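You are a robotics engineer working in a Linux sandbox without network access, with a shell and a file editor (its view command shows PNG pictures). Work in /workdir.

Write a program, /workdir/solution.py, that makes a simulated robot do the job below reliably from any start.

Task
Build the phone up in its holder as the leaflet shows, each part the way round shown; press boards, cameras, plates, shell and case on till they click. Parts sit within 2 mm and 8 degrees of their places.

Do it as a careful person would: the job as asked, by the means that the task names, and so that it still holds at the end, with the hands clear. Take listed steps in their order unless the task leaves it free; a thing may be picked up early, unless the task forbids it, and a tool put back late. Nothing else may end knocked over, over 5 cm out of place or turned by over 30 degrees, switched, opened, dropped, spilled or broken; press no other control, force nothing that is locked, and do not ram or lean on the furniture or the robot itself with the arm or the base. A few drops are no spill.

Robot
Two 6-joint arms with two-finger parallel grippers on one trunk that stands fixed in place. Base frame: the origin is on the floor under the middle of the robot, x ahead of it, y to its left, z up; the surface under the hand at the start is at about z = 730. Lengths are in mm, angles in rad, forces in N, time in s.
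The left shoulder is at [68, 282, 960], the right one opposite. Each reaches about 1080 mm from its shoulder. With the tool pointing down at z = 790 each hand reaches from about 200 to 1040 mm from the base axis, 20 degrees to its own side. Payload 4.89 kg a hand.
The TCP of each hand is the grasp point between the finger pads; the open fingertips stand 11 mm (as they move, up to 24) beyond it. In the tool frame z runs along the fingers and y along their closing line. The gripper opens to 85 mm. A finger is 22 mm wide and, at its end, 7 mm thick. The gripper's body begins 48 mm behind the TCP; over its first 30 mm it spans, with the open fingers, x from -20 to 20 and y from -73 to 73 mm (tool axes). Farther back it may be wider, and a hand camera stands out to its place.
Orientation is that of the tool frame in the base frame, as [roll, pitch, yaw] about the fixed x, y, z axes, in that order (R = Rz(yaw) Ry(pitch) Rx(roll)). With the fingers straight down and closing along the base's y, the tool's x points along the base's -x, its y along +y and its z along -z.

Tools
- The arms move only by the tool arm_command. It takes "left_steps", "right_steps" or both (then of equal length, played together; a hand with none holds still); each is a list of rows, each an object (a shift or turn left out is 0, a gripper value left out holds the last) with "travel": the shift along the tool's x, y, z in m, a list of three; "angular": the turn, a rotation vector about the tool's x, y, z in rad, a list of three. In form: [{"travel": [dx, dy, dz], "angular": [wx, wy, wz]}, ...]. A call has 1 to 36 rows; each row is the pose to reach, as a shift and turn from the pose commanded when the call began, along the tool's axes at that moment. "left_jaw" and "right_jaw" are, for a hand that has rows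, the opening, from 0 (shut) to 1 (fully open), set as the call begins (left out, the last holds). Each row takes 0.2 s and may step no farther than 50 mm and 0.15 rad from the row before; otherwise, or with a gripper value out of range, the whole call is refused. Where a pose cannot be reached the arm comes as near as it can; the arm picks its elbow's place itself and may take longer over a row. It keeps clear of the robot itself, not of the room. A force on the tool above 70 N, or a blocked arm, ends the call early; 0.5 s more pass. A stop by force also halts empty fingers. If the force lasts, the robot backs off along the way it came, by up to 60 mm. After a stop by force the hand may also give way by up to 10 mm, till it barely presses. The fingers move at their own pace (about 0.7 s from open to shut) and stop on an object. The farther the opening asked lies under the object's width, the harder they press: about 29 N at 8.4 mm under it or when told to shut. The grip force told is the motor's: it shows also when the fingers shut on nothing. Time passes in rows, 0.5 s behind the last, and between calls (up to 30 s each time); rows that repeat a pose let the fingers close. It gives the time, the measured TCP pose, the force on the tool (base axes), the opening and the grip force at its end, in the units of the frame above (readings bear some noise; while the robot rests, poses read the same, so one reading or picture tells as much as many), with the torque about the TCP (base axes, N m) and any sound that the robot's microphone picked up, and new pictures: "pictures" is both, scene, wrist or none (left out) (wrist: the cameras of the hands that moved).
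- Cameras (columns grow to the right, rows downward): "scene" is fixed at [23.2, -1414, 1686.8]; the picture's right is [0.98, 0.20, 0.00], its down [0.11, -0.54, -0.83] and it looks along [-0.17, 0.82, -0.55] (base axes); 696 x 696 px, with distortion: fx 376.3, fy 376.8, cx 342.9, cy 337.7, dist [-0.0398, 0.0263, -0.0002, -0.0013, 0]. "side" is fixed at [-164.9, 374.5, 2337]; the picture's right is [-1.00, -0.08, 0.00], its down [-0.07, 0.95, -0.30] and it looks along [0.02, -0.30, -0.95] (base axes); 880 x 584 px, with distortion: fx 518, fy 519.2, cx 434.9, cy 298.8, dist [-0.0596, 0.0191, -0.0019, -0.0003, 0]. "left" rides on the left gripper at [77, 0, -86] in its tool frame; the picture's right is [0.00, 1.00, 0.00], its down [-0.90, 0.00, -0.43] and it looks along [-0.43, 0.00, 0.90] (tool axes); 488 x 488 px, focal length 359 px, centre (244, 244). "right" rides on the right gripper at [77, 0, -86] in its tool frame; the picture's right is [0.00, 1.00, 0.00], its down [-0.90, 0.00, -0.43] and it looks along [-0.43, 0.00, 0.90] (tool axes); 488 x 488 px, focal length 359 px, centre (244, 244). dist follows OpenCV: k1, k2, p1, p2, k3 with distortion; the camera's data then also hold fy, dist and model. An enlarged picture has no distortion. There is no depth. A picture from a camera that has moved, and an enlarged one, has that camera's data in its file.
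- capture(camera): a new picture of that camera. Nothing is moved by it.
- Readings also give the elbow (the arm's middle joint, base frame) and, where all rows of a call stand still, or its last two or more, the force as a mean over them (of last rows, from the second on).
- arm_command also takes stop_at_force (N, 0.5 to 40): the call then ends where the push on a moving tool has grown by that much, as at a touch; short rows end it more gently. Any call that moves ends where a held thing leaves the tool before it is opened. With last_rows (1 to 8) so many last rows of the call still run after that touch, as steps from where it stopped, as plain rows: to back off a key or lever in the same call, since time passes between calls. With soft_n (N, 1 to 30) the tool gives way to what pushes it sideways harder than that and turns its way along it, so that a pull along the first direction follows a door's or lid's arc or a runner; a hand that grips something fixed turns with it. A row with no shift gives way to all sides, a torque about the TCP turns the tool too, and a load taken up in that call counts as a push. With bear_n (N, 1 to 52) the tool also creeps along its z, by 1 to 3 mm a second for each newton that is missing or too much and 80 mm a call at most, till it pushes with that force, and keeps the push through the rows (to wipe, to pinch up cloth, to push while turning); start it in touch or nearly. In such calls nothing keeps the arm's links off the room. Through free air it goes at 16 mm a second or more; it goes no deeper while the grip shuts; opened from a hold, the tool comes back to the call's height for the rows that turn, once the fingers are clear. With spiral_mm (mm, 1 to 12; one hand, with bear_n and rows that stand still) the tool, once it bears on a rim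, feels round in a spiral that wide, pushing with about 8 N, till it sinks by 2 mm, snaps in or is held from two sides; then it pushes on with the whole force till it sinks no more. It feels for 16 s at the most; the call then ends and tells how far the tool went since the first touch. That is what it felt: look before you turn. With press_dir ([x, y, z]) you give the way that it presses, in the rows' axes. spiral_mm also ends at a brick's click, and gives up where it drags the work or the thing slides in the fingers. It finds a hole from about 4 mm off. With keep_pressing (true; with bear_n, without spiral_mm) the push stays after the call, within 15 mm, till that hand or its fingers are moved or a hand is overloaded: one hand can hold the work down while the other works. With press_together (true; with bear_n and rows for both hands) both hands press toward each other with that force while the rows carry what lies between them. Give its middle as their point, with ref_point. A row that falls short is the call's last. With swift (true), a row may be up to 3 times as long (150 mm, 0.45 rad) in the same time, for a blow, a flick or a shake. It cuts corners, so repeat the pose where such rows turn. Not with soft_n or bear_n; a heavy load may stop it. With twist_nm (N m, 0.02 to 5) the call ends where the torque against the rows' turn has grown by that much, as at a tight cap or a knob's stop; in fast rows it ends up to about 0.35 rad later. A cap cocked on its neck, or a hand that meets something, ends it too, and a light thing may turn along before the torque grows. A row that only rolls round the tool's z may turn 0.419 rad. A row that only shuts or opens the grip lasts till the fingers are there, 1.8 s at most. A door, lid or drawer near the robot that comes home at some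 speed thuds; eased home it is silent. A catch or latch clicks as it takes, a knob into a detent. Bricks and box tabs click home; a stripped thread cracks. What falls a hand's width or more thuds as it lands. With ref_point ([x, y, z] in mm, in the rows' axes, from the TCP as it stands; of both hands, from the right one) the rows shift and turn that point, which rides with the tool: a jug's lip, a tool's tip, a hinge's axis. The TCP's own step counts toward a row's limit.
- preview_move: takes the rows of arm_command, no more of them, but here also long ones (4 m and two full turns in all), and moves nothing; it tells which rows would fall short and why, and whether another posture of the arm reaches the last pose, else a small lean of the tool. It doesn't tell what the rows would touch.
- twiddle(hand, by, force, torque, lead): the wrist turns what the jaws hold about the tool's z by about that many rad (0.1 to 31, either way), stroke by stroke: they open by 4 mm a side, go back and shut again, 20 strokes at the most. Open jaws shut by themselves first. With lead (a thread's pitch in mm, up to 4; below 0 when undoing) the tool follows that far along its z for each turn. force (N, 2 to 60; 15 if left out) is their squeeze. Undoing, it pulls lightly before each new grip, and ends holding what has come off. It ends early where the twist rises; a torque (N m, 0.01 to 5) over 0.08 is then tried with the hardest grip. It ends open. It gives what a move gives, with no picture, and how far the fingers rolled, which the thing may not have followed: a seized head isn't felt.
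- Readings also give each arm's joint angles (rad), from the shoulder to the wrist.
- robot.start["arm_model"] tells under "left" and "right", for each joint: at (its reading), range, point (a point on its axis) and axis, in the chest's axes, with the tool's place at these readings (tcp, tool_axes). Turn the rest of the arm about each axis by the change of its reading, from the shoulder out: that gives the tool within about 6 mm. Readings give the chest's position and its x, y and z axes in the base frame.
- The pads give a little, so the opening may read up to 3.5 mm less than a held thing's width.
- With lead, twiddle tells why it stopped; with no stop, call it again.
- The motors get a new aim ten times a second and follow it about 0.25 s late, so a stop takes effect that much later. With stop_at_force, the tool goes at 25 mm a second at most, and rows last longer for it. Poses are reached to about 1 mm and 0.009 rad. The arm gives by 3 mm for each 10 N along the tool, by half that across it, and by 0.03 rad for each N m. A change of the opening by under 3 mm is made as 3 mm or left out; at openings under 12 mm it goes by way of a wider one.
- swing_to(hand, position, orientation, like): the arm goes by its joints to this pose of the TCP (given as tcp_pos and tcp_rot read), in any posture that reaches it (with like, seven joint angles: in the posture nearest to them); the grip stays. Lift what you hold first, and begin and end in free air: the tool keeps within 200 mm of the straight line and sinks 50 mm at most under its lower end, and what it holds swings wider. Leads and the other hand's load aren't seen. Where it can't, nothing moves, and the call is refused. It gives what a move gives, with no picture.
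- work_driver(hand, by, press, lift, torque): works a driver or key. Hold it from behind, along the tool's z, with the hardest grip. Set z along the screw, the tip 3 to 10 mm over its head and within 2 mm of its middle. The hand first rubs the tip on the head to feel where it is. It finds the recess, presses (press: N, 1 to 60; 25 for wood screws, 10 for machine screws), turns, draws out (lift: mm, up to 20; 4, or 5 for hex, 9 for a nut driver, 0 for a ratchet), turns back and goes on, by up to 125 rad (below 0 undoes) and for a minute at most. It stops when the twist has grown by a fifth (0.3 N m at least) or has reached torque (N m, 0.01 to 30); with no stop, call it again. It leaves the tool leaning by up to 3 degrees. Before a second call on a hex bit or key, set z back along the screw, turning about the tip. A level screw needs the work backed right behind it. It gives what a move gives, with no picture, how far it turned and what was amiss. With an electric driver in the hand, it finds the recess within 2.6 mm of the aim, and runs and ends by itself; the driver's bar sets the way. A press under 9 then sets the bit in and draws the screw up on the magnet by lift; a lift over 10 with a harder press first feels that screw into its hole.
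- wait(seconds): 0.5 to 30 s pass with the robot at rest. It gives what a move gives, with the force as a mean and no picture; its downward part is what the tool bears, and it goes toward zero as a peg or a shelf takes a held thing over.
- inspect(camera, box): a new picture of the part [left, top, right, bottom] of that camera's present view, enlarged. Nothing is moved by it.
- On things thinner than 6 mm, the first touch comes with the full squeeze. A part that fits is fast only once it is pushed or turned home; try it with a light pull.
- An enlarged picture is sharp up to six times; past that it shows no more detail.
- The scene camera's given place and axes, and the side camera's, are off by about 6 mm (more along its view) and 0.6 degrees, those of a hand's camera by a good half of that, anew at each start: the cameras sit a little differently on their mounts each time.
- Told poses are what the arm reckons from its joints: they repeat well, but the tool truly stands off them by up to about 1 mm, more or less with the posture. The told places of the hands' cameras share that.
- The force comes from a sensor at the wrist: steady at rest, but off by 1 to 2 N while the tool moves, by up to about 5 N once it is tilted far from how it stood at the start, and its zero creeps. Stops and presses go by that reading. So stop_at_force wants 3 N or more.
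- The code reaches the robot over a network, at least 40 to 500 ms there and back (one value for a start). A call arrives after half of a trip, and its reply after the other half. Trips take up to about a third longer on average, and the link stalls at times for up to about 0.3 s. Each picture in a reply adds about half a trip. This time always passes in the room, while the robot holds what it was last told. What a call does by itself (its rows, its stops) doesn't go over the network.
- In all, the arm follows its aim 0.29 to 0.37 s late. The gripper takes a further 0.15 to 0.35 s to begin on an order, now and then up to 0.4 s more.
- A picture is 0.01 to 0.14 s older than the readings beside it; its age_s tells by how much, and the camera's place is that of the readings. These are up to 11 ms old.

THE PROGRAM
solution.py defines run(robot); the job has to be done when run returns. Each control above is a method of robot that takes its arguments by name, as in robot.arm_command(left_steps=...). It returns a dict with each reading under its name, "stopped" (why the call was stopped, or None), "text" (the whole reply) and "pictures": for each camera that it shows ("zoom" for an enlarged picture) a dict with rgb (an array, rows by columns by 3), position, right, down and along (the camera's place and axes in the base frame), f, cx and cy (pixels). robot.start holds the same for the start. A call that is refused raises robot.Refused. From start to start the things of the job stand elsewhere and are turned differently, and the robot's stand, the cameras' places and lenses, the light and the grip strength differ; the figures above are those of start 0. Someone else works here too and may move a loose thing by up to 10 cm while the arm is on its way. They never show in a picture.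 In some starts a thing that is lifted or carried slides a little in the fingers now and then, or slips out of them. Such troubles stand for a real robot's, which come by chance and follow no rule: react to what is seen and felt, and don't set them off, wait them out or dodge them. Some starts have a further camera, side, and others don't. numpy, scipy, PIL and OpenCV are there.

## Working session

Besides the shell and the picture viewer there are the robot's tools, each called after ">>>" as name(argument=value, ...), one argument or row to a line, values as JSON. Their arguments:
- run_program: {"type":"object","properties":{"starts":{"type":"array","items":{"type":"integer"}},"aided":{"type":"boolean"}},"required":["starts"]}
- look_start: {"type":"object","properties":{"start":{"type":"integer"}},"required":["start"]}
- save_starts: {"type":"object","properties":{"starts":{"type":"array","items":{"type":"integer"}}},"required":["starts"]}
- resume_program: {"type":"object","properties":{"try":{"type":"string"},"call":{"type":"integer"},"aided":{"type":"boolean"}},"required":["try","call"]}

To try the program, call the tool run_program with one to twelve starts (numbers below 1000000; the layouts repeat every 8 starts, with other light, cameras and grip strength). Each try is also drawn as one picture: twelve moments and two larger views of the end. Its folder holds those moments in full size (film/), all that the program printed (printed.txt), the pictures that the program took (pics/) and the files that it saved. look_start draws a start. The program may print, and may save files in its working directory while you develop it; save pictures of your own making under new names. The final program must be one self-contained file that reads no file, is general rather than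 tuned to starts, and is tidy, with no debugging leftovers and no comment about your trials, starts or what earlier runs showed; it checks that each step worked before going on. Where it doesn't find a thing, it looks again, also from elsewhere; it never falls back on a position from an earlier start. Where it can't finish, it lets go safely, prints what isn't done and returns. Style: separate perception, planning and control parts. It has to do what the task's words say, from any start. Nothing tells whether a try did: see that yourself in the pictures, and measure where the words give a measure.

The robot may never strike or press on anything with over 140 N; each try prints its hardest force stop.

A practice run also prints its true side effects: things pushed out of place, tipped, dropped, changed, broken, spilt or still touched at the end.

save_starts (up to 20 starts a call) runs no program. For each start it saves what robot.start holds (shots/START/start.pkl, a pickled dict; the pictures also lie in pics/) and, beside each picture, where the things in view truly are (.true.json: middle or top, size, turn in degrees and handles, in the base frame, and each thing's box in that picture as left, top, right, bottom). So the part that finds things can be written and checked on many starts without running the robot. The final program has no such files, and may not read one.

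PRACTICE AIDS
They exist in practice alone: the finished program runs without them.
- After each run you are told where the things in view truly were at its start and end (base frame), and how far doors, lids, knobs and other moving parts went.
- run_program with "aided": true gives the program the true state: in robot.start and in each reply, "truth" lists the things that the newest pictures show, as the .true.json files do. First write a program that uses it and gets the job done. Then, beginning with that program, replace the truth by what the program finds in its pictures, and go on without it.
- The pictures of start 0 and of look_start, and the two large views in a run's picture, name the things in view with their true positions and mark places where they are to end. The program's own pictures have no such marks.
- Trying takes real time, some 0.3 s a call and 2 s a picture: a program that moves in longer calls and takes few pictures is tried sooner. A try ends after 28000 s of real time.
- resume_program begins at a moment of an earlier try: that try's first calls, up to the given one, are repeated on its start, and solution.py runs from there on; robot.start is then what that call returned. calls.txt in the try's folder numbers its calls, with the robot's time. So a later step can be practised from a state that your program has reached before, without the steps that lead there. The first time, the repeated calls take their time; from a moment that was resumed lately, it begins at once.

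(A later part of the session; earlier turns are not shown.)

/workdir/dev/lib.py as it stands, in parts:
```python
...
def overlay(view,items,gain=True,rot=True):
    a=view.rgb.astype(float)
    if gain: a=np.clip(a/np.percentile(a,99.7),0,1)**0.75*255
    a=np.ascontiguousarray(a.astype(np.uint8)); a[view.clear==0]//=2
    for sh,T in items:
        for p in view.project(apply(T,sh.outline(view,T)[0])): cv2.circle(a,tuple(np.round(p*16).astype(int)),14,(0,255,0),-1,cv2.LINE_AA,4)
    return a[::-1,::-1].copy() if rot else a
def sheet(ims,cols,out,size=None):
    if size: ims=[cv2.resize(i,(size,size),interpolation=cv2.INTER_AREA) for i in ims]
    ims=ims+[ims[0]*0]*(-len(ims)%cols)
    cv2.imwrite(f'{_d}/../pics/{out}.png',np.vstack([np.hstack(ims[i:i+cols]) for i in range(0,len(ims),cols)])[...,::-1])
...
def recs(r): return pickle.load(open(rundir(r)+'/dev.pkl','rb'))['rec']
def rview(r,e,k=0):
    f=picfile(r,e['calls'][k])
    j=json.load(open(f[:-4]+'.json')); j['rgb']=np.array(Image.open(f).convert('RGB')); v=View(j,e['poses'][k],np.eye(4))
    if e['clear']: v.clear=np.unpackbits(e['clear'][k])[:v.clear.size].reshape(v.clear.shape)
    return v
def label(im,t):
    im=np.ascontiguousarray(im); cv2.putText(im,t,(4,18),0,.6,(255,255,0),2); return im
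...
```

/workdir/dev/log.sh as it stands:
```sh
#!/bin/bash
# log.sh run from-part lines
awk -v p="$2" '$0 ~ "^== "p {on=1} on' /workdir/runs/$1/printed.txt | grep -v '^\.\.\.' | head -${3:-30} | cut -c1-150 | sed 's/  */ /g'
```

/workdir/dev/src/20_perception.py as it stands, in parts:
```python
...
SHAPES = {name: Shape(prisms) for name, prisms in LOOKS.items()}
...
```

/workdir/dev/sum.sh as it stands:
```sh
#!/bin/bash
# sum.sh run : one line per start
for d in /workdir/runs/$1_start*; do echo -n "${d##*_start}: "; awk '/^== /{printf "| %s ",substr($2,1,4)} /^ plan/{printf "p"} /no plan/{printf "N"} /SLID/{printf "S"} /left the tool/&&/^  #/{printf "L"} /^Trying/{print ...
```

>>> run_program(
  starts=[16,17,18,19,20,21,22,23],
)

```text
start 16: the program ran to its end; ended at 1208 s after 620 calls; force stops 0; side effects: none; picture: runs/016_start16/film.png
truly, at the start (base frame, mm): earpiece middle [583.0, 247.0, 736.0], turned -97.0 degrees; loudspeaker middle [481.0, 217.0, 736.0], turned -92.0 degrees; lithium battery middle [630.0, -165.0, 743.0], turned -90.0 degrees; sim carrier middle [630.0, -250.0, 741.0], turned -90.0 degrees; main board middle [530.0, 195.0, 741.0], turned -90.0 degrees; board shield middle [602.0, 197.0, 739.0], turned -95.0 degrees; large camera middle [440.0, 195.0, 744.0], turned -90.0 degrees; small camera middle [530.0, 140.0, 743.0], turned -90.0 degrees; charging board middle [606.0, 156.0, 739.0], turned -92.0 degrees; antenna plate middle [530.0, 255.0, 741.0], turned -90.0 degrees; rear shell middle [440.0, -200.0, 743.0], turned -90.0 degrees; bumper case middle [536.0, -212.0, 745.0], turned -96.0 degrees; precision driver middle [662.0, 351.0, 795.0], turned -90.0 degrees; precision driver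 middle [626.0, 351.0, 795.0], turned -90.0 degrees; precision driver middle [662.0, 387.0, 795.0], turned -90.0 degrees; precision driver middle [626.0, 387.0, 795.0], turned -90.0 degrees
truly, at the end (base frame, mm): earpiece middle [580.0, 58.0, 756.0], turned -90.0 degrees; loudspeaker middle [592.0, -50.0, 756.0], turned -90.0 degrees; lithium battery middle [580.0, -7.0, 756.0], turned -90.0 degrees; sim carrier middle [538.0, 35.0, 731.0], turned -94.0 degrees; main board middle [573.0, 39.0, 757.0], turned -90.0 degrees; board shield middle [573.0, 39.0, 760.0], turned -90.0 degrees; large camera middle [599.0, 54.0, 757.0], turned -90.0 degrees; small camera middle [599.0, 40.0, 756.0], turned -91.0 degrees; charging board middle [567.0, -50.0, 755.0], turned -90.0 degrees; antenna plate middle [580.0, -50.0, 760.0], turned -90.0 degrees; rear shell middle [580.0, 0.0, 759.0], turned -90.0 degrees; bumper case middle [536.0, -212.0, 745.0], turned -96.0 degrees; phone chassis middle [580.0, 0.0, 755.0], turned -90.0 degrees; precision driver middle [626.0, 351.0, 795.0], turned -90.0 degrees; precision driver middle [626.0, 387.0, 795.0], turned -90.0 degrees; precision driver middle [662.0, 351.0, 795.0], turned -90.0 degrees
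................................................................................................................................................................................................................................................................................................................................................................................................................................................................................................................................................................................................................................................................................................................................................................................................................................................................................................................................................................................................................................................................................................................................................................................................................................................................................................................................................................................................................................................................................................................................................................................................................................................................................................................................................................................................................................................................................................................................................................................................................................................................................................................................................................................................................................................................................................................................................................................................................................................................................................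...................................................................................................

start 17: the program ran to its end; ended at 1050 s after 657 calls; force stops 0; side effects: none; picture: runs/016_start17/film.png
truly, at the start (base frame, mm): earpiece middle [579.0, 247.0, 736.0], turned -91.0 degrees; loudspeaker middle [476.0, 223.0, 736.0], turned -93.0 degrees; lithium battery middle [633.0, -168.0, 743.0], turned -86.0 degrees; sim carrier middle [618.0, -241.0, 738.0], turned -76.0 degrees; main board middle [530.0, 210.0, 740.0], turned -89.0 degrees; board shield middle [594.0, 203.0, 738.0], turned -105.0 degrees; small camera middle [530.0, 140.0, 743.0], turned -90.0 degrees; charging board middle [621.0, 156.0, 739.0], turned -90.0 degrees; antenna plate middle [530.0, 255.0, 741.0], turned -90.0 degrees; rear shell middle [440.0, -200.0, 743.0], turned -90.0 degrees; bumper case middle [535.0, -200.0, 745.0], turned -90.0 degrees; precision driver middle [662.0, 351.0, 795.0], turned -90.0 degrees; precision driver middle [626.0, 351.0, 795.0], turned -90.0 degrees; precision driver middle [662.0, 387.0, 795.0], turned -90.0 degrees; precision driver middle [626.0, 387.0, 795.0], turned -90.0 degrees; precision driver middle [662.0, 423.0, 795.0], turned -90.0 degrees
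truly, at the end (base frame, mm): earpiece middle [580.0, 58.0, 756.0], turned -89.0 degrees; loudspeaker middle [592.0, -51.0, 756.0], turned -90.0 degrees; lithium battery middle [581.0, -7.0, 756.0], turned -90.0 degrees; sim carrier middle [632.0, -213.0, 734.0], turned -63.0 degrees; main board middle [573.0, 39.0, 757.0], turned -90.0 degrees; board shield middle [573.0, 39.0, 760.0], turned -90.0 degrees; small camera middle [599.0, 40.0, 756.0], turned -90.0 degrees; charging board middle [567.0, -50.0, 755.0], turned -89.0 degrees; antenna plate middle [580.0, -50.0, 760.0], turned -91.0 degrees; rear shell middle [580.0, 0.0, 759.0], turned -90.0 degrees; bumper case middle [535.0, -200.0, 745.0], turned -90.0 degrees; phone chassis middle [580.0, 0.0, 755.0], turned -90.0 degrees; precision driver middle [626.0, 351.0, 795.0], turned -90.0 degrees; precision driver middle [626.0, 387.0, 795.0], turned -90.0 degrees; spare bit middle [548.0, 342.0, 748.0], turned -90.0 degrees; spare bit middle [548.0, 367.0, 748.0], turned -90.0 degrees
......................................................................................................................................................................................................................................................................................................................................................................................................................................................................................................................................................................................................................................................................................................................................................................................................................................................................................................................................................................................................................................................................................................................................................................................................................................................................................................................................................................................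.............................................................................................................................................................................................................................................................................................................................................................................................................................................................................................................................................................................................................................................................................................................................................................................................................................................................................................................................................................................................................................................................................................................................................................................................................

start 18: the program ran to its end; ended at 1134 s after 644 calls; force stops 0; side effects: none; picture: runs/016_start18/film.png
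truly, at the start (base frame, mm): vibration motor middle [440.0, 140.0, 743.0], turned -90.0 degrees; earpiece middle [585.0, 151.0, 736.0], turned -110.0 degrees; loudspeaker middle [480.0, 189.0, 736.0], turned -81.0 degrees; lithium battery middle [630.0, -165.0, 743.0], turned -90.0 degrees; sim carrier middle [634.0, -238.0, 737.0], turned -104.0 degrees; main board middle [549.0, 197.0, 740.0], turned -84.0 degrees; board shield middle [620.0, 195.0, 741.0], turned -90.0 degrees; large camera middle [440.0, 195.0, 744.0], turned -90.0 degrees; small camera middle [530.0, 140.0, 743.0], turned -90.0 degrees; charging board middle [620.0, 140.0, 742.0], turned -90.0 degrees; antenna plate middle [549.0, 256.0, 741.0], turned -90.0 degrees; rear shell middle [440.0, -200.0, 743.0], turned -90.0 degrees; bumper case middle [535.0, -200.0, 745.0], turned -90.0 degrees; precision driver middle [626.0, 351.0, 795.0], turned -90.0 degrees; precision driver middle [626.0, 387.0, 795.0], turned -90.0 degrees; precision driver middle [662.0, 351.0, 795.0], turned -90.0 degrees
truly, at the end (base frame, mm): vibration motor middle [590.0, 28.0, 756.0], turned -92.0 degrees; earpiece middle [573.0, 57.0, 757.0], turned -92.0 degrees; loudspeaker middle [581.0, -51.0, 757.0], turned -92.0 degrees; lithium battery middle [570.0, -8.0, 757.0], turned -92.0 degrees; sim carrier middle [545.0, 39.0, 756.0], turned -89.0 degrees; main board middle [565.0, 39.0, 759.0], turned -92.0 degrees; board shield middle [565.0, 39.0, 761.0], turned -94.0 degrees; large camera middle [591.0, 53.0, 757.0], turned -92.0 degrees; small camera middle [591.0, 39.0, 757.0], turned -93.0 degrees; charging board middle [556.0, -51.0, 757.0], turned -92.0 degrees; antenna plate middle [569.0, -51.0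, 761.0], turned -92.0 degrees; rear shell middle [571.0, 0.0, 760.0], turned -92.0 degrees; bumper case middle [535.0, -200.0, 745.0], turned -90.0 degrees; precision driver middle [626.0, 351.0, 795.0], turned -90.0 degrees; precision driver middle [626.0, 387.0, 795.0], turned -90.0 degrees; precision driver middle [662.0, 351.0, 795.0], turned -90.0 degrees
....................................................................................................................................................................................................................................................................................................................................................................................................................................................................................................................................................................................................................................................................................................................................................................................................................................................................................................................................................................................................................................................................................................................................................................................................................................................................................................................................................................................................................................................................................................................................................................................................................................................................................................................................................................................................................................................................................................................................................................................................................................................................................................................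...............................................................................................................................................................................................................................................................................................................................................................................................................................................................................

start 19: the program ran to its end; ended at 1263 s after 814 calls; force stops 0; side effects: none; picture: runs/016_start19/film.png
truly, at the start (base frame, mm): earpiece middle [620.0, 255.0, 743.0], turned -90.0 degrees; loudspeaker middle [434.0, 238.0, 736.0], turned -90.0 degrees; lithium battery middle [630.0, -165.0, 743.0], turned -90.0 degrees; sim carrier middle [632.0, -238.0, 737.0], turned -99.0 degrees; main board middle [530.0, 195.0, 741.0], turned -90.0 degrees; board shield middle [619.0, 206.0, 740.0], turned -86.0 degrees; large camera middle [440.0, 195.0, 744.0], turned -90.0 degrees; small camera middle [530.0, 140.0, 743.0], turned -90.0 degrees; charging board middle [579.0, 166.0, 735.0], turned -93.0 degrees; antenna plate middle [565.0, 255.0, 738.0], turned -90.0 degrees; rear shell middle [440.0, -200.0, 743.0], turned -90.0 degrees; bumper case middle [535.0, -200.0, 745.0], turned -90.0 degrees; precision driver middle [626.0, 351.0, 795.0], turned -90.0 degrees; precision driver middle [662.0, 351.0, 795.0], turned -90.0 degrees; precision driver middle [626.0, 387.0, 795.0], turned -90.0 degrees; precision driver middle [662.0, 387.0, 795.0], turned -90.0 degrees
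truly, at the end (base frame, mm): earpiece middle [580.0, 57.0, 756.0], turned -89.0 degrees; loudspeaker middle [592.0, -51.0, 756.0], turned -90.0 degrees; lithium battery middle [581.0, -8.0, 756.0], turned -90.0 degrees; sim carrier middle [548.0, 38.0, 753.0], turned -88.0 degrees; main board middle [573.0, 39.0, 757.0], turned -90.0 degrees; board shield middle [573.0, 39.0, 760.0], turned -90.0 degrees; small camera middle [599.0, 40.0, 756.0], turned -92.0 degrees; charging board middle [567.0, -51.0, 755.0], turned -90.0 degrees; antenna plate middle [580.0, -51.0, 760.0], turned -89.0 degrees; rear shell middle [580.0, 0.0, 759.0], turned -89.0 degrees; bumper case middle [535.0, -200.0, 745.0], turned -90.0 degrees; precision driver middle [626.0, 351.0, 795.0], turned -90.0 degrees; precision driver middle [626.0, 387.0, 795.0], turned -90.0 degrees; precision driver middle [662.0, 351.0, 795.0], turned -90.0 degrees; precision driver middle [626.0, 423.0, 795.0], turned -90.0 degrees; bit ring middle [435.0, 405.0, 741.0], turned -90.0 degrees
.............................................................................................................................................................................................................................................................................................................................................................................................................................................................................................................................................................................................................................................................................................................................................................................................................................................................................................................................................................................................................................................................................................................................................................................................................................................................................................................................................................................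......................................................................................................................................................................................................................................................................................................................................................................................................................................................................................................................................................................................................................................................................................................................................................................................................................................................................................................................................................................................................................................................................................................................................................................................................................

start 20: the program ran to its end; ended at 1148 s after 736 calls; force stops 0; side effects: none; picture: runs/016_start20/film.png
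truly, at the start (base frame, mm): earpiece middle [595.0, 258.0, 736.0], turned -86.0 degrees; loudspeaker middle [461.0, 239.0, 736.0], turned -93.0 degrees; lithium battery middle [630.0, -165.0, 743.0], turned -90.0 degrees; sim carrier middle [620.0, -252.0, 740.0], turned -85.0 degrees; main board middle [530.0, 195.0, 741.0], turned -90.0 degrees; board shield middle [616.0, 216.0, 738.0], turned -79.0 degrees; large camera middle [440.0, 195.0, 744.0], turned -90.0 degrees; small camera middle [617.0, 140.0, 743.0], turned -95.0 degrees; charging board middle [582.0, 159.0, 735.0], turned -64.0 degrees; antenna plate middle [531.0, 239.0, 738.0], turned -100.0 degrees; rear shell middle [440.0, -200.0, 743.0], turned -90.0 degrees; bumper case middle [535.0, -200.0, 745.0], turned -90.0 degrees; precision driver middle [626.0, 351.0, 795.0], turned -90.0 degrees; precision driver middle [662.0, 351.0, 795.0], turned -90.0 degrees; precision driver middle [626.0, 387.0, 795.0], turned -90.0 degrees; precision driver middle [662.0, 387.0, 795.0], turned -90.0 degrees
truly, at the end (base frame, mm): earpiece middle [580.0, 58.0, 756.0], turned -91.0 degrees; loudspeaker middle [592.0, -51.0, 756.0], turned -90.0 degrees; lithium battery middle [580.0, -8.0, 756.0], turned -90.0 degrees; sim carrier middle [547.0, 38.0, 753.0], turned -90.0 degrees; main board middle [573.0, 39.0, 757.0], turned -90.0 degrees; board shield middle [573.0, 39.0, 760.0], turned -91.0 degrees; large camera middle [599.0, 54.0, 757.0], turned -90.0 degrees; small camera middle [599.0, 40.0, 756.0], turned -89.0 degrees; charging board middle [567.0, -51.0, 755.0], turned -91.0 degrees; antenna plate middle [580.0, -51.0, 760.0], turned -90.0 degrees; rear shell middle [580.0, 0.0,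 759.0], turned -90.0 degrees; bumper case middle [535.0, -200.0, 745.0], turned -90.0 degrees; phone chassis middle [580.0, 0.0, 755.0], turned -90.0 degrees; precision driver middle [626.0, 351.0, 795.0], turned -90.0 degrees; phone leaflet middle [796.0, 11.0, 863.0], turned -94.0 degrees; precision driver middle [626.0, 387.0, 795.0], turned -90.0 degrees
......................................................................................................................................................................................................................................................................................................................................................................................................................................................................................................................................................................................................................................................................................................................................................................................................................................................................................................................................................................................................................................................................................................................................................................................................................................................................................................................................................................................................................................................................................................................................................................................................................................................................................................................................................................................................................................................................................................................................................................................................................................................................................................................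.............................................................................................................................................................................................................................................................................................................................................................................................................................................................................

start 21: the program ran to its end; ended at 1116 s after 689 calls; force stops 0; side effects: none; picture: runs/016_start21/film.png
truly, at the start (base frame, mm): earpiece middle [607.0, 250.0, 738.0], turned -61.0 degrees; loudspeaker middle [475.0, 192.0, 736.0], turned -97.0 degrees; lithium battery middle [630.0, -165.0, 743.0], turned -90.0 degrees; sim carrier middle [630.0, -250.0, 741.0], turned -90.0 degrees; main board middle [530.0, 177.0, 739.0], turned -91.0 degrees; board shield middle [620.0, 179.0, 738.0], turned -94.0 degrees; large camera middle [440.0, 195.0, 744.0], turned -90.0 degrees; small camera middle [530.0, 140.0, 743.0], turned -90.0 degrees; charging board middle [620.0, 140.0, 742.0], turned -90.0 degrees; antenna plate middle [530.0, 255.0, 741.0], turned -90.0 degrees; rear shell middle [440.0, -200.0, 743.0], turned -90.0 degrees; bumper case middle [535.0, -200.0, 745.0], turned -90.0 degrees; precision driver middle [626.0, 351.0, 795.0], turned -90.0 degrees; precision driver middle [662.0, 351.0, 795.0], turned -90.0 degrees; precision driver middle [626.0, 387.0, 795.0], turned -90.0 degrees; precision driver middle [662.0, 387.0, 795.0], turned -90.0 degrees
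truly, at the end (base frame, mm): earpiece middle [576.0, 56.0, 757.0], turned -94.0 degrees; loudspeaker middle [580.0, -53.0, 757.0], turned -94.0 degrees; lithium battery middle [571.0, -9.0, 757.0], turned -94.0 degrees; sim carrier middle [548.0, 39.0, 756.0], turned -91.0 degrees; main board middle [567.0, 38.0, 759.0], turned -94.0 degrees; board shield middle [567.0, 38.0, 761.0], turned -94.0 degrees; large camera middle [594.0, 51.0, 757.0], turned -94.0 degrees; small camera middle [593.0, 37.0, 757.0], turned -94.0 degrees; charging board middle [554.0, -51.0, 757.0], turned -95.0 degrees; antenna plate middle [568.0, -52.0, 761.0], turned -94.0 degrees; rear shell middle [572.0, -1.0, 760.0], turned -94.0 degrees; bumper case middle [535.0, -200.0, 745.0], turned -90.0 degrees; precision driver middle [626.0, 351.0, 795.0], turned -90.0 degrees; precision driver middle [626.0, 387.0, 795.0], turned -90.0 degrees; spare bit middle [548.0, 367.0, 748.0], turned -90.0 degrees; precision driver middle [662.0, 351.0, 795.0], turned -90.0 degrees
................................................................................................................................................................................................................................................................................................................................................................................................................................................................................................................................................................................................................................................................................................................................................................................................................................................................................................................................................................................................................................................................................................................................................................................................................................................................................................................................................................................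...................................................................................................................................................................................................................................................................................................................................................................................................................................................................................................................................................................................................................................................................................................................................................................................................................................................................................................................................................................................................................................................................................................................................................................................................................

start 22: the program ran to its end; ended at 460 s after 274 calls; force stops 0; side effects: none; picture: runs/016_start22/film.png
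truly, at the start (base frame, mm): vibration motor middle [440.0, 140.0, 743.0], turned -90.0 degrees; earpiece middle [622.0, 241.0, 736.0], turned 91.0 degrees; loudspeaker middle [445.0, 239.0, 736.0], turned -91.0 degrees; lithium battery middle [630.0, -165.0, 743.0], turned -90.0 degrees; sim carrier middle [632.0, -249.0, 741.0], turned -95.0 degrees; main board middle [539.0, 194.0, 741.0], turned -91.0 degrees; board shield middle [612.0, 195.0, 741.0], turned -91.0 degrees; large camera middle [440.0, 195.0, 744.0], turned -90.0 degrees; small camera middle [530.0, 140.0, 743.0], turned -90.0 degrees; charging board middle [620.0, 140.0, 742.0], turned -90.0 degrees; antenna plate middle [530.0, 255.0, 741.0], turned -90.0 degrees; rear shell middle [440.0, -200.0, 743.0], turned -90.0 degrees; bumper case middle [528.0, -204.0, 745.0], turned -86.0 degrees; precision driver middle [626.0, 351.0, 795.0], turned -90.0 degrees; precision driver middle [662.0, 351.0, 795.0], turned -90.0 degrees; precision driver middle [626.0, 387.0, 795.0], turned -90.0 degrees
truly, at the end (base frame, mm): vibration motor middle [440.0, 140.0, 743.0], turned -90.0 degrees; earpiece middle [622.0, 241.0, 736.0], turned 91.0 degrees; loudspeaker middle [445.0, 239.0, 736.0], turned -91.0 degrees; lithium battery middle [630.0, -165.0, 743.0], turned -90.0 degrees; sim carrier middle [632.0, -249.0, 741.0], turned -95.0 degrees; main board middle [573.0, 39.0, 757.0], turned -90.0 degrees; board shield middle [612.0, 195.0, 741.0], turned -91.0 degrees; large camera middle [599.0, 55.0, 757.0], turned -90.0 degrees; small camera middle [599.0, 41.0, 756.0], turned -91.0 degrees; charging board middle [620.0, 140.0, 742.0], turned -90.0 degrees; antenna plate middle [530.0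, 255.0, 741.0], turned -90.0 degrees; rear shell middle [440.0, -200.0, 743.0], turned -90.0 degrees; bumper case middle [528.0, -204.0, 745.0], turned -86.0 degrees; phone chassis middle [580.0, 1.0, 755.0], turned -90.0 degrees; phone leaflet middle [836.0, 86.0, 863.0], turned -85.0 degrees; spare bit middle [548.0, 343.0, 748.0], turned -90.0 degrees
..........................................................................................................................................................................................................................................................................................................................................................................................................................................................................................................................................................................................................................................................................................................................................................................................................................................................................................................................................................................................................................................................................................................................................................................................................................................................................................................................................................................................................................................................................................................................................................................................................................................................................................................................................................................................................................................................................................................................................................................................................................................................................................................................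.........................................................................................................................................................................................................................................................................................................................................................................................................................................................................

start 23: the program ran to its end; ended at 316 s after 179 calls; force stops 0; side effects: none; picture: runs/016_start23/film.png
truly, at the start (base frame, mm): earpiece middle [631.0, 241.0, 736.0], turned -119.0 degrees; loudspeaker middle [477.0, 224.0, 736.0], turned -88.0 degrees; lithium battery middle [630.0, -165.0, 743.0], turned -90.0 degrees; sim carrier middle [636.0, -251.0, 741.0], turned -93.0 degrees; main board middle [529.0, 195.0, 741.0], turned -88.0 degrees; board shield middle [618.0, 197.0, 741.0], turned -87.0 degrees; large camera middle [440.0, 195.0, 744.0], turned -90.0 degrees; small camera middle [530.0, 140.0, 743.0], turned -90.0 degrees; charging board middle [578.0, 149.0, 735.0], turned -80.0 degrees; antenna plate middle [530.0, 255.0, 741.0], turned -90.0 degrees; rear shell middle [440.0, -200.0, 743.0], turned -90.0 degrees; bumper case middle [541.0, -203.0, 745.0], turned -93.0 degrees; precision driver middle [626.0, 351.0, 795.0], turned -90.0 degrees; precision driver middle [662.0, 351.0, 795.0], turned -90.0 degrees; precision driver middle [626.0, 387.0, 795.0], turned -90.0 degrees; precision driver middle [662.0, 387.0, 795.0], turned -90.0 degrees
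truly, at the end (base frame, mm): earpiece middle [631.0, 241.0, 736.0], turned -119.0 degrees; loudspeaker middle [477.0, 224.0, 736.0], turned -88.0 degrees; lithium battery middle [630.0, -165.0, 743.0], turned -90.0 degrees; sim carrier middle [636.0, -251.0, 741.0], turned -93.0 degrees; main board middle [572.0, 39.0, 757.0], turned -90.0 degrees; board shield middle [618.0, 197.0, 741.0], turned -87.0 degrees; large camera middle [598.0, 54.0, 757.0], turned -91.0 degrees; small camera middle [598.0, 40.0, 756.0], turned -90.0 degrees; charging board middle [578.0, 149.0, 735.0], turned -80.0 degrees; antenna plate middle [530.0, 255.0, 741.0], turned -90.0 degrees; rear shell middle [440.0, -200.0, 743.0], turned -90.0 degrees; bumper case middle [541.0, -203.0, 745.0], turned -93.0 degrees; phone chassis middle [580.0, 0.0, 755.0], turned -90.0 degrees; precision driver middle [626.0, 351.0, 795.0], turned -90.0 degrees; spare bit middle [548.0, 342.0, 748.0], turned -90.0 degrees; phone leaflet middle [870.0, 57.0, 863.0], turned -75.0 degrees
................................................................................................................................................................................................................................................................................................................................................................................................................................................................................................................................................................................................................................................................................................................................................................................................................................................................................................................................................................................................................................................................................................................................................................................................................................................................................................................................................................................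...................................................................................................................................................................................................................................................................................................................................................................................................................................................................................................................................................................................................................................................................................................................................................................................................................................................................................................................................................................................................................................................................................................................................................................................................................
```

```bash
cd /workdir/dev; ./sum.sh 016
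```

```text
16: | main p 1.6>-0.1*| larg p 1.6>0.3*| smal p 1.4>-0.2*| vibr p 0.1>0.1| earp p 0.1>0.1| char pp 1.3>-0.4*| loud p 0.5>0.5| batt p 0.1>0.1| boar pp 1.2>-0.3*| ante p 1.6>-0.2*| rear p 1.6>1.5 1.8>0.4*| SIM p!p!p!p!p!p!p!p!p!
   <run_path>.Trouble: the SIM carrier could not be fitted [620,89]
17: | main pp 1.8>0.3*| larg p 1.4>0.1*| smal p 1.4>-0.2*| vibr p 0.1>-0.1| earp p -0.1>-0.1| char pp 1.3>-0.6*| loud p!p!p 0.6>0.6| batt p 0.0>0.0| boar pp 1.6>0.2*| ante p 1.3>-0.3*| rear p 1.6>0.9 1.5>0.4*| SIM p!p!p!p!p!p!p!p!p!
   <run_path>.Trouble: the SIM carrier could not be fitted [657,87]
18: | main pp 1.9>0.7*| larg p 1.4>0.5*| smal p 1.6>-0.3*| vibr p 0.3>0.3| earp p 0.3>0.3| char p 1.4>-0.7*| loud p 0.5>0.5| batt p -0.0>-0.0| boar p 1.6>1.5 1.6>0.3*| ante p 1.5>-0.2*| rear p 1.6>0.8 1.5>0.1*| SIM pSpp!!!!!!
   <run_path>.Trouble: the SIM carrier could not be fitted [644,115]
19: | main p 1.8>0.1*| larg p 1.6>0.3*| smal p 1.4>-0.3*| vibr p 0.2>0.2| earp p 0.1>0.1| char pp 1.8>0.1*| loud pp 0.6>0.6| batt p -0.1>-0.1| boar pSp 1.6>0.3*| ante p!pp 1.5>-0.1*| rear p 1.5>1.5 1.5>0.4*| SIM ppp!!!!!!!
   <run_path>.Trouble: the SIM carrier could not be fitted [814,131]
20: | main p 1.9>0.1*| larg p 1.6>0.1*| smal p 1.2>-0.1*| vibr p 0.3>0.2| earp p 0.1>-0.1| char pp 1.5>-0.0*| loud !!pp 0.6>0.6| batt p 0.1>0.1| boar pp 1.7>0.2*| ante pp 1.6>-0.3*| rear p 1.7>1.2 1.7>0.4*| SIM ppp!p!p!p!p!p!p!
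   <run_path>.Trouble: the SIM carrier could not be fitted [736,101]
21: | main pp 1.9>0.5*| larg p 1.2>0.2*| smal p 1.2>-0.5*| vibr p 0.1>0.1| earp pp -0.1>-0.1| char p 1.4>-0.5*| loud p 0.3>0.3| batt p 0.1>0.1| boar pSp 1.2>-0.1*| ante p 1.4>-0.5*| rear p 1.7>1.6 1.6>0.4*| SIM pSpSS!!!!!!!
   <run_path>.Trouble: the SIM carrier could not be fitted [689,126]
22: | main p 2.0>0.8*| larg p 1.8>0.6*| smal p 1.6>-0.1*| vibr p!p!p!p!p!p!p!p!p!
   <run_path>.Trouble: the vibration motor could not be fitted [274,70]
23: | main p 1.6>-0.1*| larg p 1.4>-0.1*| smal p 1.2>-0.6*| vibr N!N!N!N!N!N!N!N!N!
   <run_path>.Trouble: the vibration motor could not be fitted [179,58]
```

```bash
cd /workdir/dev; ./log.sh 016_start16 SIM 48; echo; ./log.sh 016_start18 SIM 60
```

```text
== SIM carrier (call 462, cpu 63)
 #469 measure 0.78/0.78/0.92 [ 49.5 -250.1 -10.4] [0. 0. 0.1]
 plan 3.3 w 14.3 bite 4.0 slack 2.5 at [-8.4 0. -1.6] pick 0/12 -> [-32. 39. 3.] 0/12
 #472 follow 0.80/0.88 [-0.17 0.09 0.03] [-0.1 -0. 0. ] open 19.1
 #476 gripped 0.37/0.77 [0.95 0.17 0.08] [-1.1 -1.6 -0.4] open 14.4
 #479 in_hand 0.96 open 14.4
 #484 in_hand 0.92 open 14.4
 try 0 0 [-10.49 -0.07 0.18 0. -0. -0.01]
 got [-7.33 0.02 0.05 0. 0. -0.01] [ 0.2 -0.3 0.4]
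 try 0 0.4 [-10.49 -0.17 0.38 0. -0. -0.01]
 got [-7.33 -0.18 0.25 0. 0. -0.01] [-0.5 -1.1 -0.5]
 try 0 -0.4 [-10.89 0.03 0.18 0. -0. -0.01]
 got [-7.13 -0.18 0.05 0. 0. -0.01] [-1. -0.6 0.5]
 try 0 0.8 [-10.79 0.13 1.58 0. -0. -0.01]
 got [-7.33 0.12 1.55 0. 0. -0.01] [-0.3 -1. 0.8]
 try 0 -0.8 [-10.38 0.43 -0.12 0. -0. -0.01]
 got [-7.13 0.22 -0.05 0. 0. -0.01] [ 0.2 -0.3 0.7]
 try 0.6 0 [-10.68 0.43 1.28 0. -0. -0.01]
 got [-7.23 0.22 1.05 0. 0. -0.01] [-0.2 -1.1 0.5]
 try -0.6 0 [-10.49 -0.57 1.18 0. -0. -0.01]
 got [-7.23 -0.78 1.45 0. 0. -0.01] [-0.7 -0.8 0.6]
 try 0 1.2 [-10.79 -0.67 2.48 0. -0. -0.01]
 got [-7.23 0.12 2.45 0. 0. -0.01] [ 0.1 -0.7 0.6]
 try 0 -1.2 [-10.48 0.23 0.18 0. -0. -0.01]
 got [-7.23 0.22 0.15 0. 0. -0.01] [ 0. -1. 0.7]
Trying again: the SIM carrier does not go into its slot.
 #509 measure 0.72/0.72/0.56 [-42.7 39.8 -16.5] [-0.3 1.7 -3.7]
 #513 measure 0.85/0.85/0.61 [-40.4 39.9 -19.7] [ 0. 0. -3.7]
 plan 8.1 w 14.3 bite 1.3 slack 1.7 at [-7. 0. 0.5] pick -4/0 -> [ 51. -250. -10.] 0/0
 #516 follow 0.77/0.47 [-0.1 -0.09 0.08] [-0.5 -0.1 -0.5] open 17.9
Trying again: the fingers met something beside the SIM carrier.
 #525 measure 0.85/0.85/0.67 [-40.5 39.8 -19.8] [ 0. 0. -3.7]
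 plan 8.1 w 14.3 bite 1.3 slack 1.7 at [-6.3 0. 0.5] pick -4/0 -> [ 51. -250. -10.] 0/0
 #528 follow 0.74/0.42 [0.11 0.02 0.09] [-0.3 -0. -0.2] open 17.6
Trying again: the fingers met something beside the SIM carrier.
 #537 measure 0.85/0.85/0.63 [-40.6 40. -19.7] [ 0. 0. -3.7]
 plan 8.1 w 14.3 bite 1.3 slack 1.7 at [-6.3 0. 0.5] pick -4/0 -> [ 51. -250. -10.] 0/0
 #540 follow 0.77/0.38 [ 0.15 -0.27 0.09] [-0.5 -0.1 -0.5] open 17.9
Trying again: the fingers did not close on the SIM carrier.
 #552 measure 0.86/0.86/0.66 [-41.1 40.4 -19.3] [ 0. 0. -3.3]
 plan 8.1 w 14.3 bite 1.3 slack 1.7 at [-6.3 0. 0.5] pick -3/0 -> [ 51. -250. -10.] 0/0
 #555 follow 0.79/0.39 [-0.03 0.28 0.08] [-0.4 0. -0.3] open 17.9
Trying again: the fingers met something beside the SIM carrier.
 #564 measure 0.84/0.84/0.63 [-41. 40.5 -19.8] [ 0. 0. -3.4]
 plan 8.1 w 14.3 bite 1.3 slack 1.7 at [-6.3 0. 0.5] pick -3/0 -> [ 51. -250. -10.] 0/0
 #567 follow 0.74/0.44 [0.18 0.01 0.08] [-0.5 -0. -0.4] open 17.6
Trying again: the fingers met something beside the SIM carrier.
 #576 measure 0.84/0.84/0.64 [-41. 40.4 -19.8] [ 0. 0. -3.4]

== SIM carrier (call 443, cpu 62)
 #450 measure 0.74/0.74/0.88 [ 53.4 -238.4 -13.1] [-28.4 4.1 -14. ]
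 plan 3.2 w 22.9 bite 4.2 slack 2.5 at [ 0. -4.9 -2. ] pick -104/17 -> [ 51. -250. -10.] -90/12
 #453 follow 0.71/0.84 [0.38 0.27 0.05] [-0.8 -0.3 -0.5] open 27.5
 #457 gripped 0.66/0.75 [-0.06 1.2 0.16] [0.9 0.7 0.2] open 23.1
 #460 in_hand 0.93 SLID [-0.06 -0.01 0.02] 3.7 open 23.1
 drop 0.0 left -0.1 [0.3 0.5 0.5] [ 0.36 -0. -0.08]
 #465 in_hand 0.90 open 23.1
 #472 measure 0.80/0.80/0.87 [ 50.8 -249.5 -10.6] [0. 0. 0.8]
 plan 3.3 w 14.3 bite 4.0 slack 2.5 at [-8.4 0. -1.6] pick 1/12 -> [-32. 39. 3.] 0/12
 #475 follow 0.76/0.90 [-0.07 -0.13 0.07] [ 0.6 -0.1 -0.1] open 19.5
 #479 gripped 0.59/0.88 [ 0.5 -0.02 0.09] [ 1.8 -0.4 0.3] open 14.7
 #482 in_hand 0.90 open 14.7
 #487 in_hand 0.90 open 14.7
 try 0 0 [-10.72 -0.29 -0.14 0. -0. 0. ]
 got [-0.22 -0.37 -0.24 0. -0. 0. ] [ 0.1 1.1 -0.4]
 #490 in_hand 0.62 open 14.7
 #497 in_place 0.56/0.56/0.54 [-0.62 -0.54 -0.56] [ 0.1 -2.6 0.2]
 #497 measure 0.54/0.54/0.55 [-32.5 38.3 0.6] [0.4 2.6 0.3]
 plan 3.7 w 14.3 bite 4.1 slack 2.5 at [-14. 0. -2.3] pick 0/0 -> [-32. 39. 3.] 0/0
 #500 follow 0.52/0.44 [0.47 0.1 0.11] [ 0.4 -0.9 0.5] open 18.9
 #504 gripped 0.44/0.37 [0.41 0.05 0.16] [-0.5 -3.6 -0.6] open 14.5
 #507 in_hand 0.78 open 14.5
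 #512 in_hand 0.87 open 14.5
 try 0 0 [-10.81 0.55 1.8 -0. 0. -0. ]
 got [-3.04 -0.14 1.49 -0. 0. -0. ] [0.4 0. 0.1]
 try 0 0.4 [-11.82 0.18 1.7 -0. 0. -0. ]
 got [-1.84 0.13 1.49 -0. 0. -0. ] [ 0.6 -0.1 0.6]
 #517 in_hand 0.56 open 14.5
 #524 in_place 0.26/0.26/0.19 [-0.9 0.03 0.34] [-0. -0.1 0.5]
 #524 measure 0.38/0.38/0.25 [-34.7 39. 5.9] [-0. 0. 0.6]
Trying again: the SIM carrier is not to be found.
Trying again: the SIM carrier is not to be found.
Trying again: the SIM carrier is not to be found.
Trying again: the SIM carrier is not to be found.
Trying again: the SIM carrier is not to be found.
Trying again: the SIM carrier is not to be found.
Traceback (most recent call last):
 File "solution.py", line 1643, in run
 try: _run(SPY)
 ~~~~^^^^^
 File "solution.py", line 1557, in run
 assemble(workers, fitted)
 ~~~~~~~~^^^^^^^^^^^^^^^^^
 File "solution.py", line 1636, in assemble
 return (globals().get('experiment') or _assemble)(workers, fitted)
 ~~~~~~~~~~~~~~~~~~~~~~~~~~~~~~~~~~~~~~~~~~^^^^^^^^^^^^^^^^^
 File "solution.py", line 1550, in assemble
 busy.fit(part)
 ~~~~~~~~^^^^^^
 File "solution.py", line 1625, in fit
 return _fit(w, part)
 File "solution.py", line 1536, in fit
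 raise Trouble(f'the {part.name} could not be fitted')
<run_path>.Trouble: the SIM carrier could not be fitted

end call 644 cpu 115
```

```bash
cd /workdir/dev; cat > show.py <<'E'
"""show.py size cols run:call,call ...: overlays of the records at these calls"""
from lib import *
ims=[]
for a in sys.argv[3:]:
    r,want=a.split(':'); r=r.replace('_','_start'); want=[int(c) for c in want.split(',')]; done=set()
    for e in recs(r)[::-1][::-1]:
        if e['calls'][-1] in want and (e['calls'][-1],e['kind']) not in done:
            done.add((e['calls'][-1],e['kind']))
            for k,c in enumerate(e['calls']):
                ims.append(label(overlay(rview(r,e,k),[(SHAPES[e['part']],e['out'])]),'%s %d %s'%(r[9:],c,e['kind'])))
sheet(ims,int(sys.argv[2]),'a',int(sys.argv[1]))
E
python3 show.py 400 4 016_16:472,476,484 016_18:479,487,490,497,500,504
```

```text
(no output)
```

View /workdir/pics/a.png

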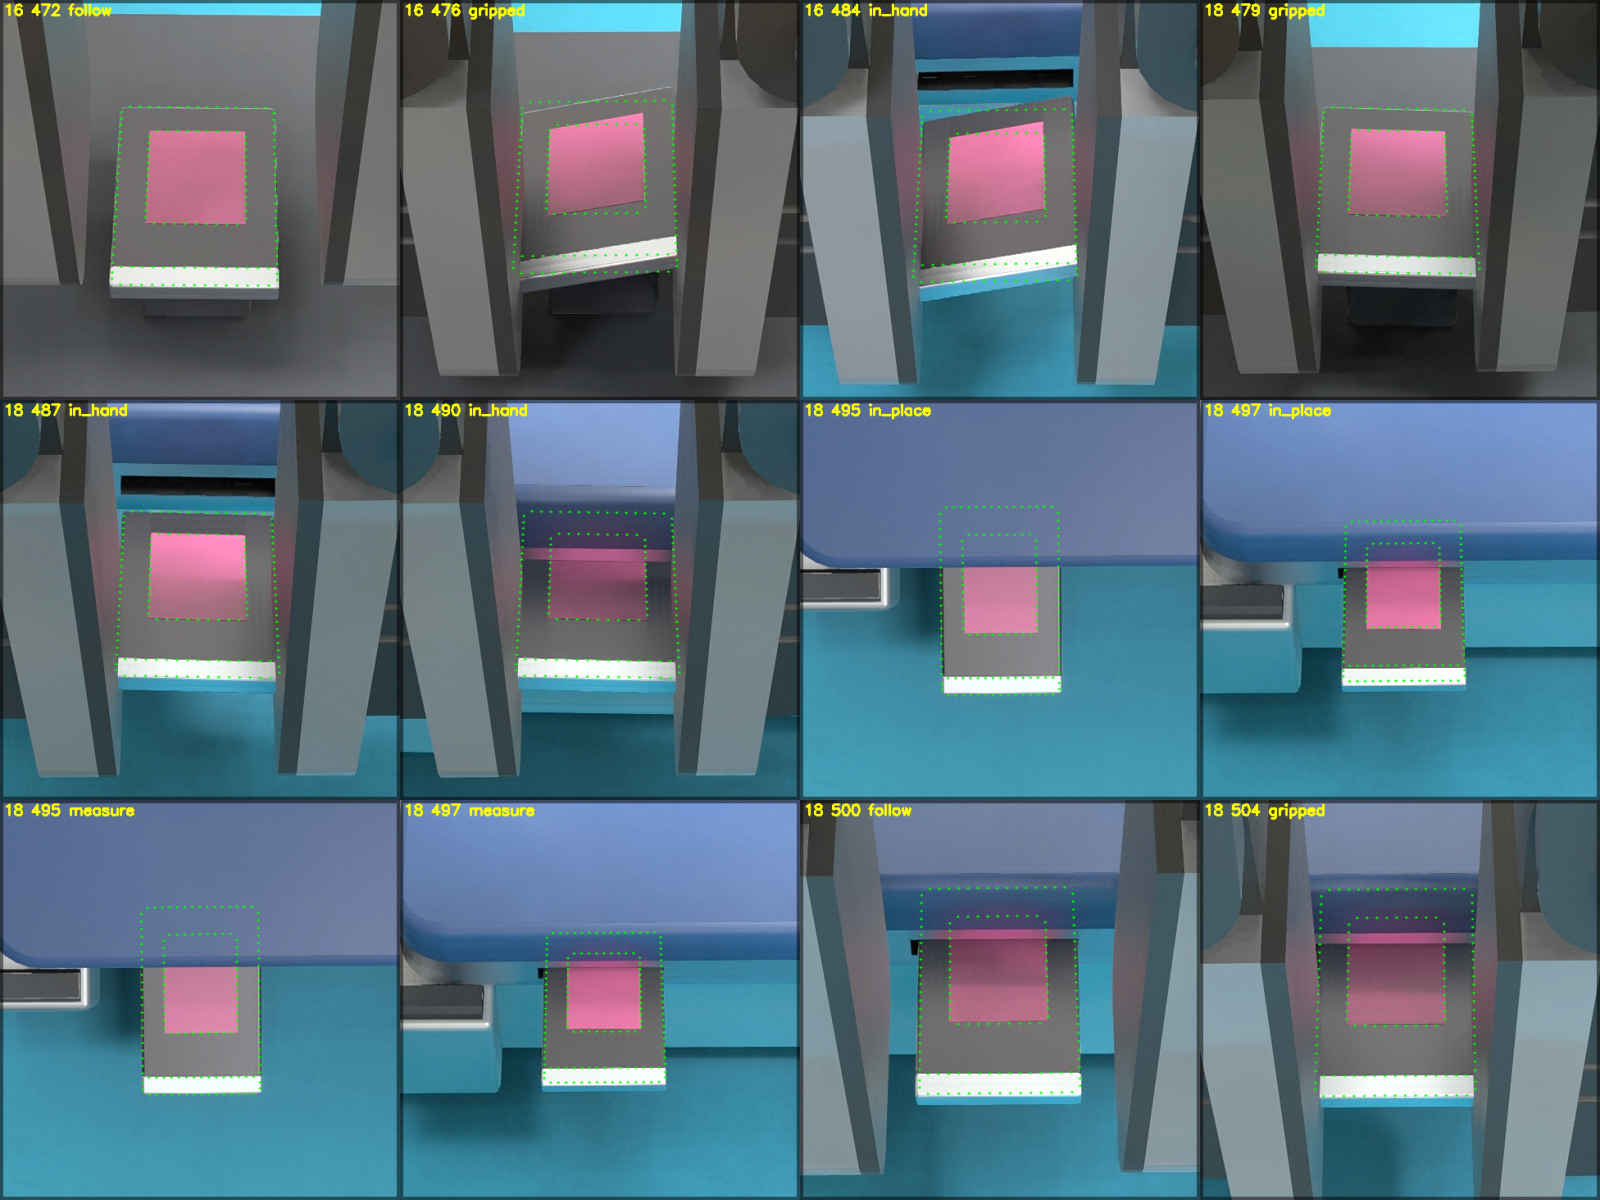

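```bash
cd /workdir/dev; ./log.sh 016_start17 SIM 24; ./log.sh 016_start17 loud 14; ./log.sh 016_start20 loud 10;  ./log.sh 016_start19 ante 8; ./log.sh 016_start22 vibr 10; ./log.sh 016_start23 vibr 6; for s in 19 20 21; do ./log.sh 016_start$s SIM 60 | grep -E "got|gripped|SLID" | head -7; done
```

```text
== SIM carrier (call 513, cpu 72)
 #520 measure 0.76/0.76/0.82 [ 37.9 -242. -13. ] [-33.1 -3.7 14.3]
 plan 7.7 w 22.9 bite 3.0 slack 2.5 at [ 0. -7. 0.8] pick -75/45 -> [ 51. -250. -10.] -90/12
 #523 follow 0.13/0.17 [ 5.08 -0.03 0.03] [ 0.7 -0.1 -0.5] open 28.1
Trying again: the SIM carrier no longer lies where it was.
 #530 measure 0.19/0.19/0.31 [ 47.3 -247.8 -11.4] [ 25.5 -19.9 10. ]
 #536 measure 0.80/0.80/0.82 [ 49.5 -213.3 -17.9] [-0. -0. 26.4]
 plan 7.7 w 14.3 bite 1.3 slack 1.7 at [-0.7 0. 0.5] pick 26/0 -> [ 51. -250. -10.] 0/0
 #539 follow 0.73/0.82 [-0.01 0.2 0.03] [ 0.2 -0.1 0.2] open 17.5
Trying again: the fingers did not close on the SIM carrier.
 #552 measure 0.81/0.81/0.83 [ 49.6 -213.3 -17.5] [-0. -0. 26.7]
 plan 7.7 w 14.3 bite 1.3 slack 1.7 at [-0.7 0. 0.5] pick 27/0 -> [ 51. -250. -10.] 0/0
 #555 follow 0.80/0.83 [-0.02 -0.11 0. ] [-0.1 0.1 0.2] open 17.2
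Trying again: the fingers did not close on the SIM carrier.
 #568 measure 0.79/0.79/0.81 [ 50.4 -213.4 -17.8] [-0. 0. 27.3]
 plan 7.7 w 14.3 bite 1.3 slack 1.7 at [-0.7 0. 0.5] pick 27/0 -> [ 51. -250. -10.] 0/0
 #571 follow 0.74/0.82 [ 0.02 -0.12 0.01] [ 0.3 -0. 0.1] open 18.2
Trying again: the fingers did not close on the SIM carrier.
 #584 measure 0.80/0.80/0.82 [ 50.7 -213.1 -17.6] [-0. -0. 27.4]
 plan 7.8 w 14.3 bite 1.3 slack 1.7 at [-1.4 0. 0.5] pick 27/0 -> [ 51. -250. -10.] 0/0
 #587 follow 0.80/0.82 [-0.06 -0.07 0.02] [ 0.2 -0.2 0.1] open 17.2
Trying again: the fingers did not close on the SIM carrier.
 #600 measure 0.80/0.80/0.83 [ 51.1 -213.1 -17.8] [-0. -0. 27.5]
 plan 7.8 w 14.3 bite 1.3 slack 1.7 at [-1.4 0. 0.5] pick 28/0 -> [ 51. -250. -10.] 0/0
== loudspeaker (call 288, cpu 44)
 #295 measure 0.92/0.92/0.86 [-103.9 222.8 -17.4] [ 0. -0. -2.6]
 plan 2.3 w 18.8 bite 3.4 slack 2.5 at [-9.1 0. 2. ] pick -2/0 -> [ 12. -51. 3.] 0/0
 #298 follow 0.89/0.77 [-0.08 0.03 -0.11] [ 0.2 0.1 -0. ] open 23.8
Trying again: the fingers met something beside the loudspeaker.
 #307 measure 0.92/0.92/0.86 [-103.9 223. -17.4] [-0. -0. -2.6]
 plan 2.3 w 18.8 bite 3.4 slack 2.5 at [-9.1 0. 2. ] pick -2/0 -> [ 12. -51. 3.] 0/0
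 #310 follow 0.89/0.78 [-0.17 -0.25 -0.11] [ 0.2 0. -0. ] open 23.8
Trying again: the fingers did not close on the loudspeaker.
 #320 measure 0.92/0.92/0.84 [-103.9 219.7 -17.4] [ 0. -0. -2.1]
 plan 2.2 w 18.8 bite 3.4 slack 2.5 at [-9.1 0. 2. ] pick -2/0 -> [ 12. -51. 3.] 0/0
 #323 follow 0.87/0.79 [-0.09 0.26 -0.1 ] [ 0.3 0.1 -0. ] open 24.1
 #327 gripped 0.73/0.72 [0.39 0.06 0.01] [ 0.2 -0.2 0.1] open 18.5
 #330 in_hand 0.95 open 18.5
== loudspeaker (call 267, cpu 39)
 #274 measure 0.88/0.88/0.85 [-118.4 239.4 -16.3] [ 0. 0. -3.2]
 cannot lie there
 #282 measure 0.88/0.88/0.82 [-118.4 239.3 -16.3] [ 0. 0. -3.2]
 cannot lie there
 #286 measure 0.25/0.25/0.74 [-138.6 258. -15.4] [0. 0. 0.1]
 #292 measure 0.89/0.89/0.84 [-118.2 239.1 -16.6] [ 0. 0. -3.2]
 cannot lie there
 #296 measure 0.25/0.25/0.75 [-138.6 258. -16.4] [0. 0. 0.4]
 #310 measure 0.32/0.32/0.44 [-14.6 -52.8 4.1] [ 0. -0. 1.1]
== antenna plate (call 414, cpu 60)
 #423 measure 0.92/0.92/0.85 [-15.6 255. -12.7] [-0.9 10. -0.2]
 plan 4.2 w 18.8 bite 2.7 slack 2.5 at [-0.7 0. -1.7] pick -0/10 -> [ 0. -51. 9.] -0/0
 #426 follow 0.13/0.05 [-6.26 -4.66 -0.01] [ 0.1 0.2 -0.1] open 23.9
Trying again: the antenna plate no longer lies where it was.
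 #433 measure 0.10/0.10/0.03 [-20.4 258.6 -21.8] [-0. -0. 0.3]
 #439 measure 0.90/0.90/0.86 [ -9.8 200.7 -17.2] [ 0. -0. 35.6]
 plan 12.3 w 18.8 bite 0.6 slack 1.2 at [0. 0. 0.4] pick 35/0 -> [-49. 255. -10.] -0/0
== vibration motor (call 142, cpu 26)
 #149 measure 0.49/0.00/0.81 [-3.2 87.5 5.2] [ 88.1 -36.2 37.7]
 #153 measure 0.32/0.13/0.85 [ 2.5 81. 4.1] [-22.1 -21.1 88. ]
 #159 measure 0.99/0.00/0.82 seat [ -0.94 -11.95 -27.56] [-90.9 -19.5 -18.7]
 cannot lie there
 #163 measure 1.00/0.00/0.73 [ 3.6 58.2 -29. ] [ 0.1 90. -0.1]
 cannot lie there
 #169 measure 0.83/0.00/0.65 [-20.1 18.2 4.5] [-94.2 -94.5 48.4]
 cannot lie there
 #175 measure 0.60/0.47/0.57 seat [ 1.93 1.36 -0.6 ] [ 24.5 -21.1 5.4]
== vibration motor (call 140, cpu 26)
 #147 measure 0.99/0.00/0.84 [10.6 67.5 -8.5] [90. 0.3 0.3]
 no plan
Trying again: there is no way to grip the vibration motor.
 #151 measure 0.46/0.23/0.88 [11.4 65.6 -4.8] [ -7.6 -11.1 -0.6]
 no plan
 #543 gripped 0.63/0.61 [-0.05 -0.27 -0.31] [-3.9 -0.9 0.5] open 23.2
 #565 gripped 0.64/0.82 [ 1.01 -0.13 0.21] [ 1.7 0.4 -0.7] open 14.8
 got [ 0.37 0.04 -0.82 0. -0. -0. ] [-1.3 1.4 -0.1]
 #625 gripped 0.63/0.62 [-0.27 -0.01 0.02] [ 0.7 -0.9 0.9] open 14.8
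 #647 gripped 0.62/0.87 [0.93 0.08 0.09] [-1.4 -0.2 -0.1] open 14.8
 got [-0.59 -0.45 -0.36 -0. 0. 0. ] [-0.2 -0.3 -1. ]
 #500 gripped 0.70/0.87 [ 0.65 -0.14 -0.02] [-1.4 -0.5 -0.6] open 14.8
 #503 in_hand 0.86 SLID [0.59 0.12 1.53] 4.5 open 14.4
 got [-0.24 -0.45 -0.19 -0. 0. -0. ] [0.7 0.1 0.2]
 #525 gripped 0.57/0.43 [0.11 0.04 0.12] [-0.6 -3.1 -0.4] open 14.4
 #528 in_hand 0.69 SLID [-0.36 -0.01 1.68] 9.7 open 14.8
 #533 in_hand 0.78 SLID [0.14 0. 0.02] 2.1 open 14.8
 got [-5.07 0.2 1.71 -0. 0. -0.01] [1.6 0.1 1.1]
```

```bash
cd /workdir/dev; python3 show.py 400 4 016_17:295,298,310,523,539 016_16:513,516; sed -n '539,548p' ../runs/016_start17/calls.txt
```

```text
539 857.8 s inspect
540 859.7 s arm_command
541 861.0 s arm_command
542 862.4 s arm_command
543 863.9 s arm_command
544 866.1 s arm_command
545 867.8 s arm_command
546 870.3 s arm_command
547 871.7 s arm_command
548 873.0 s arm_command
```

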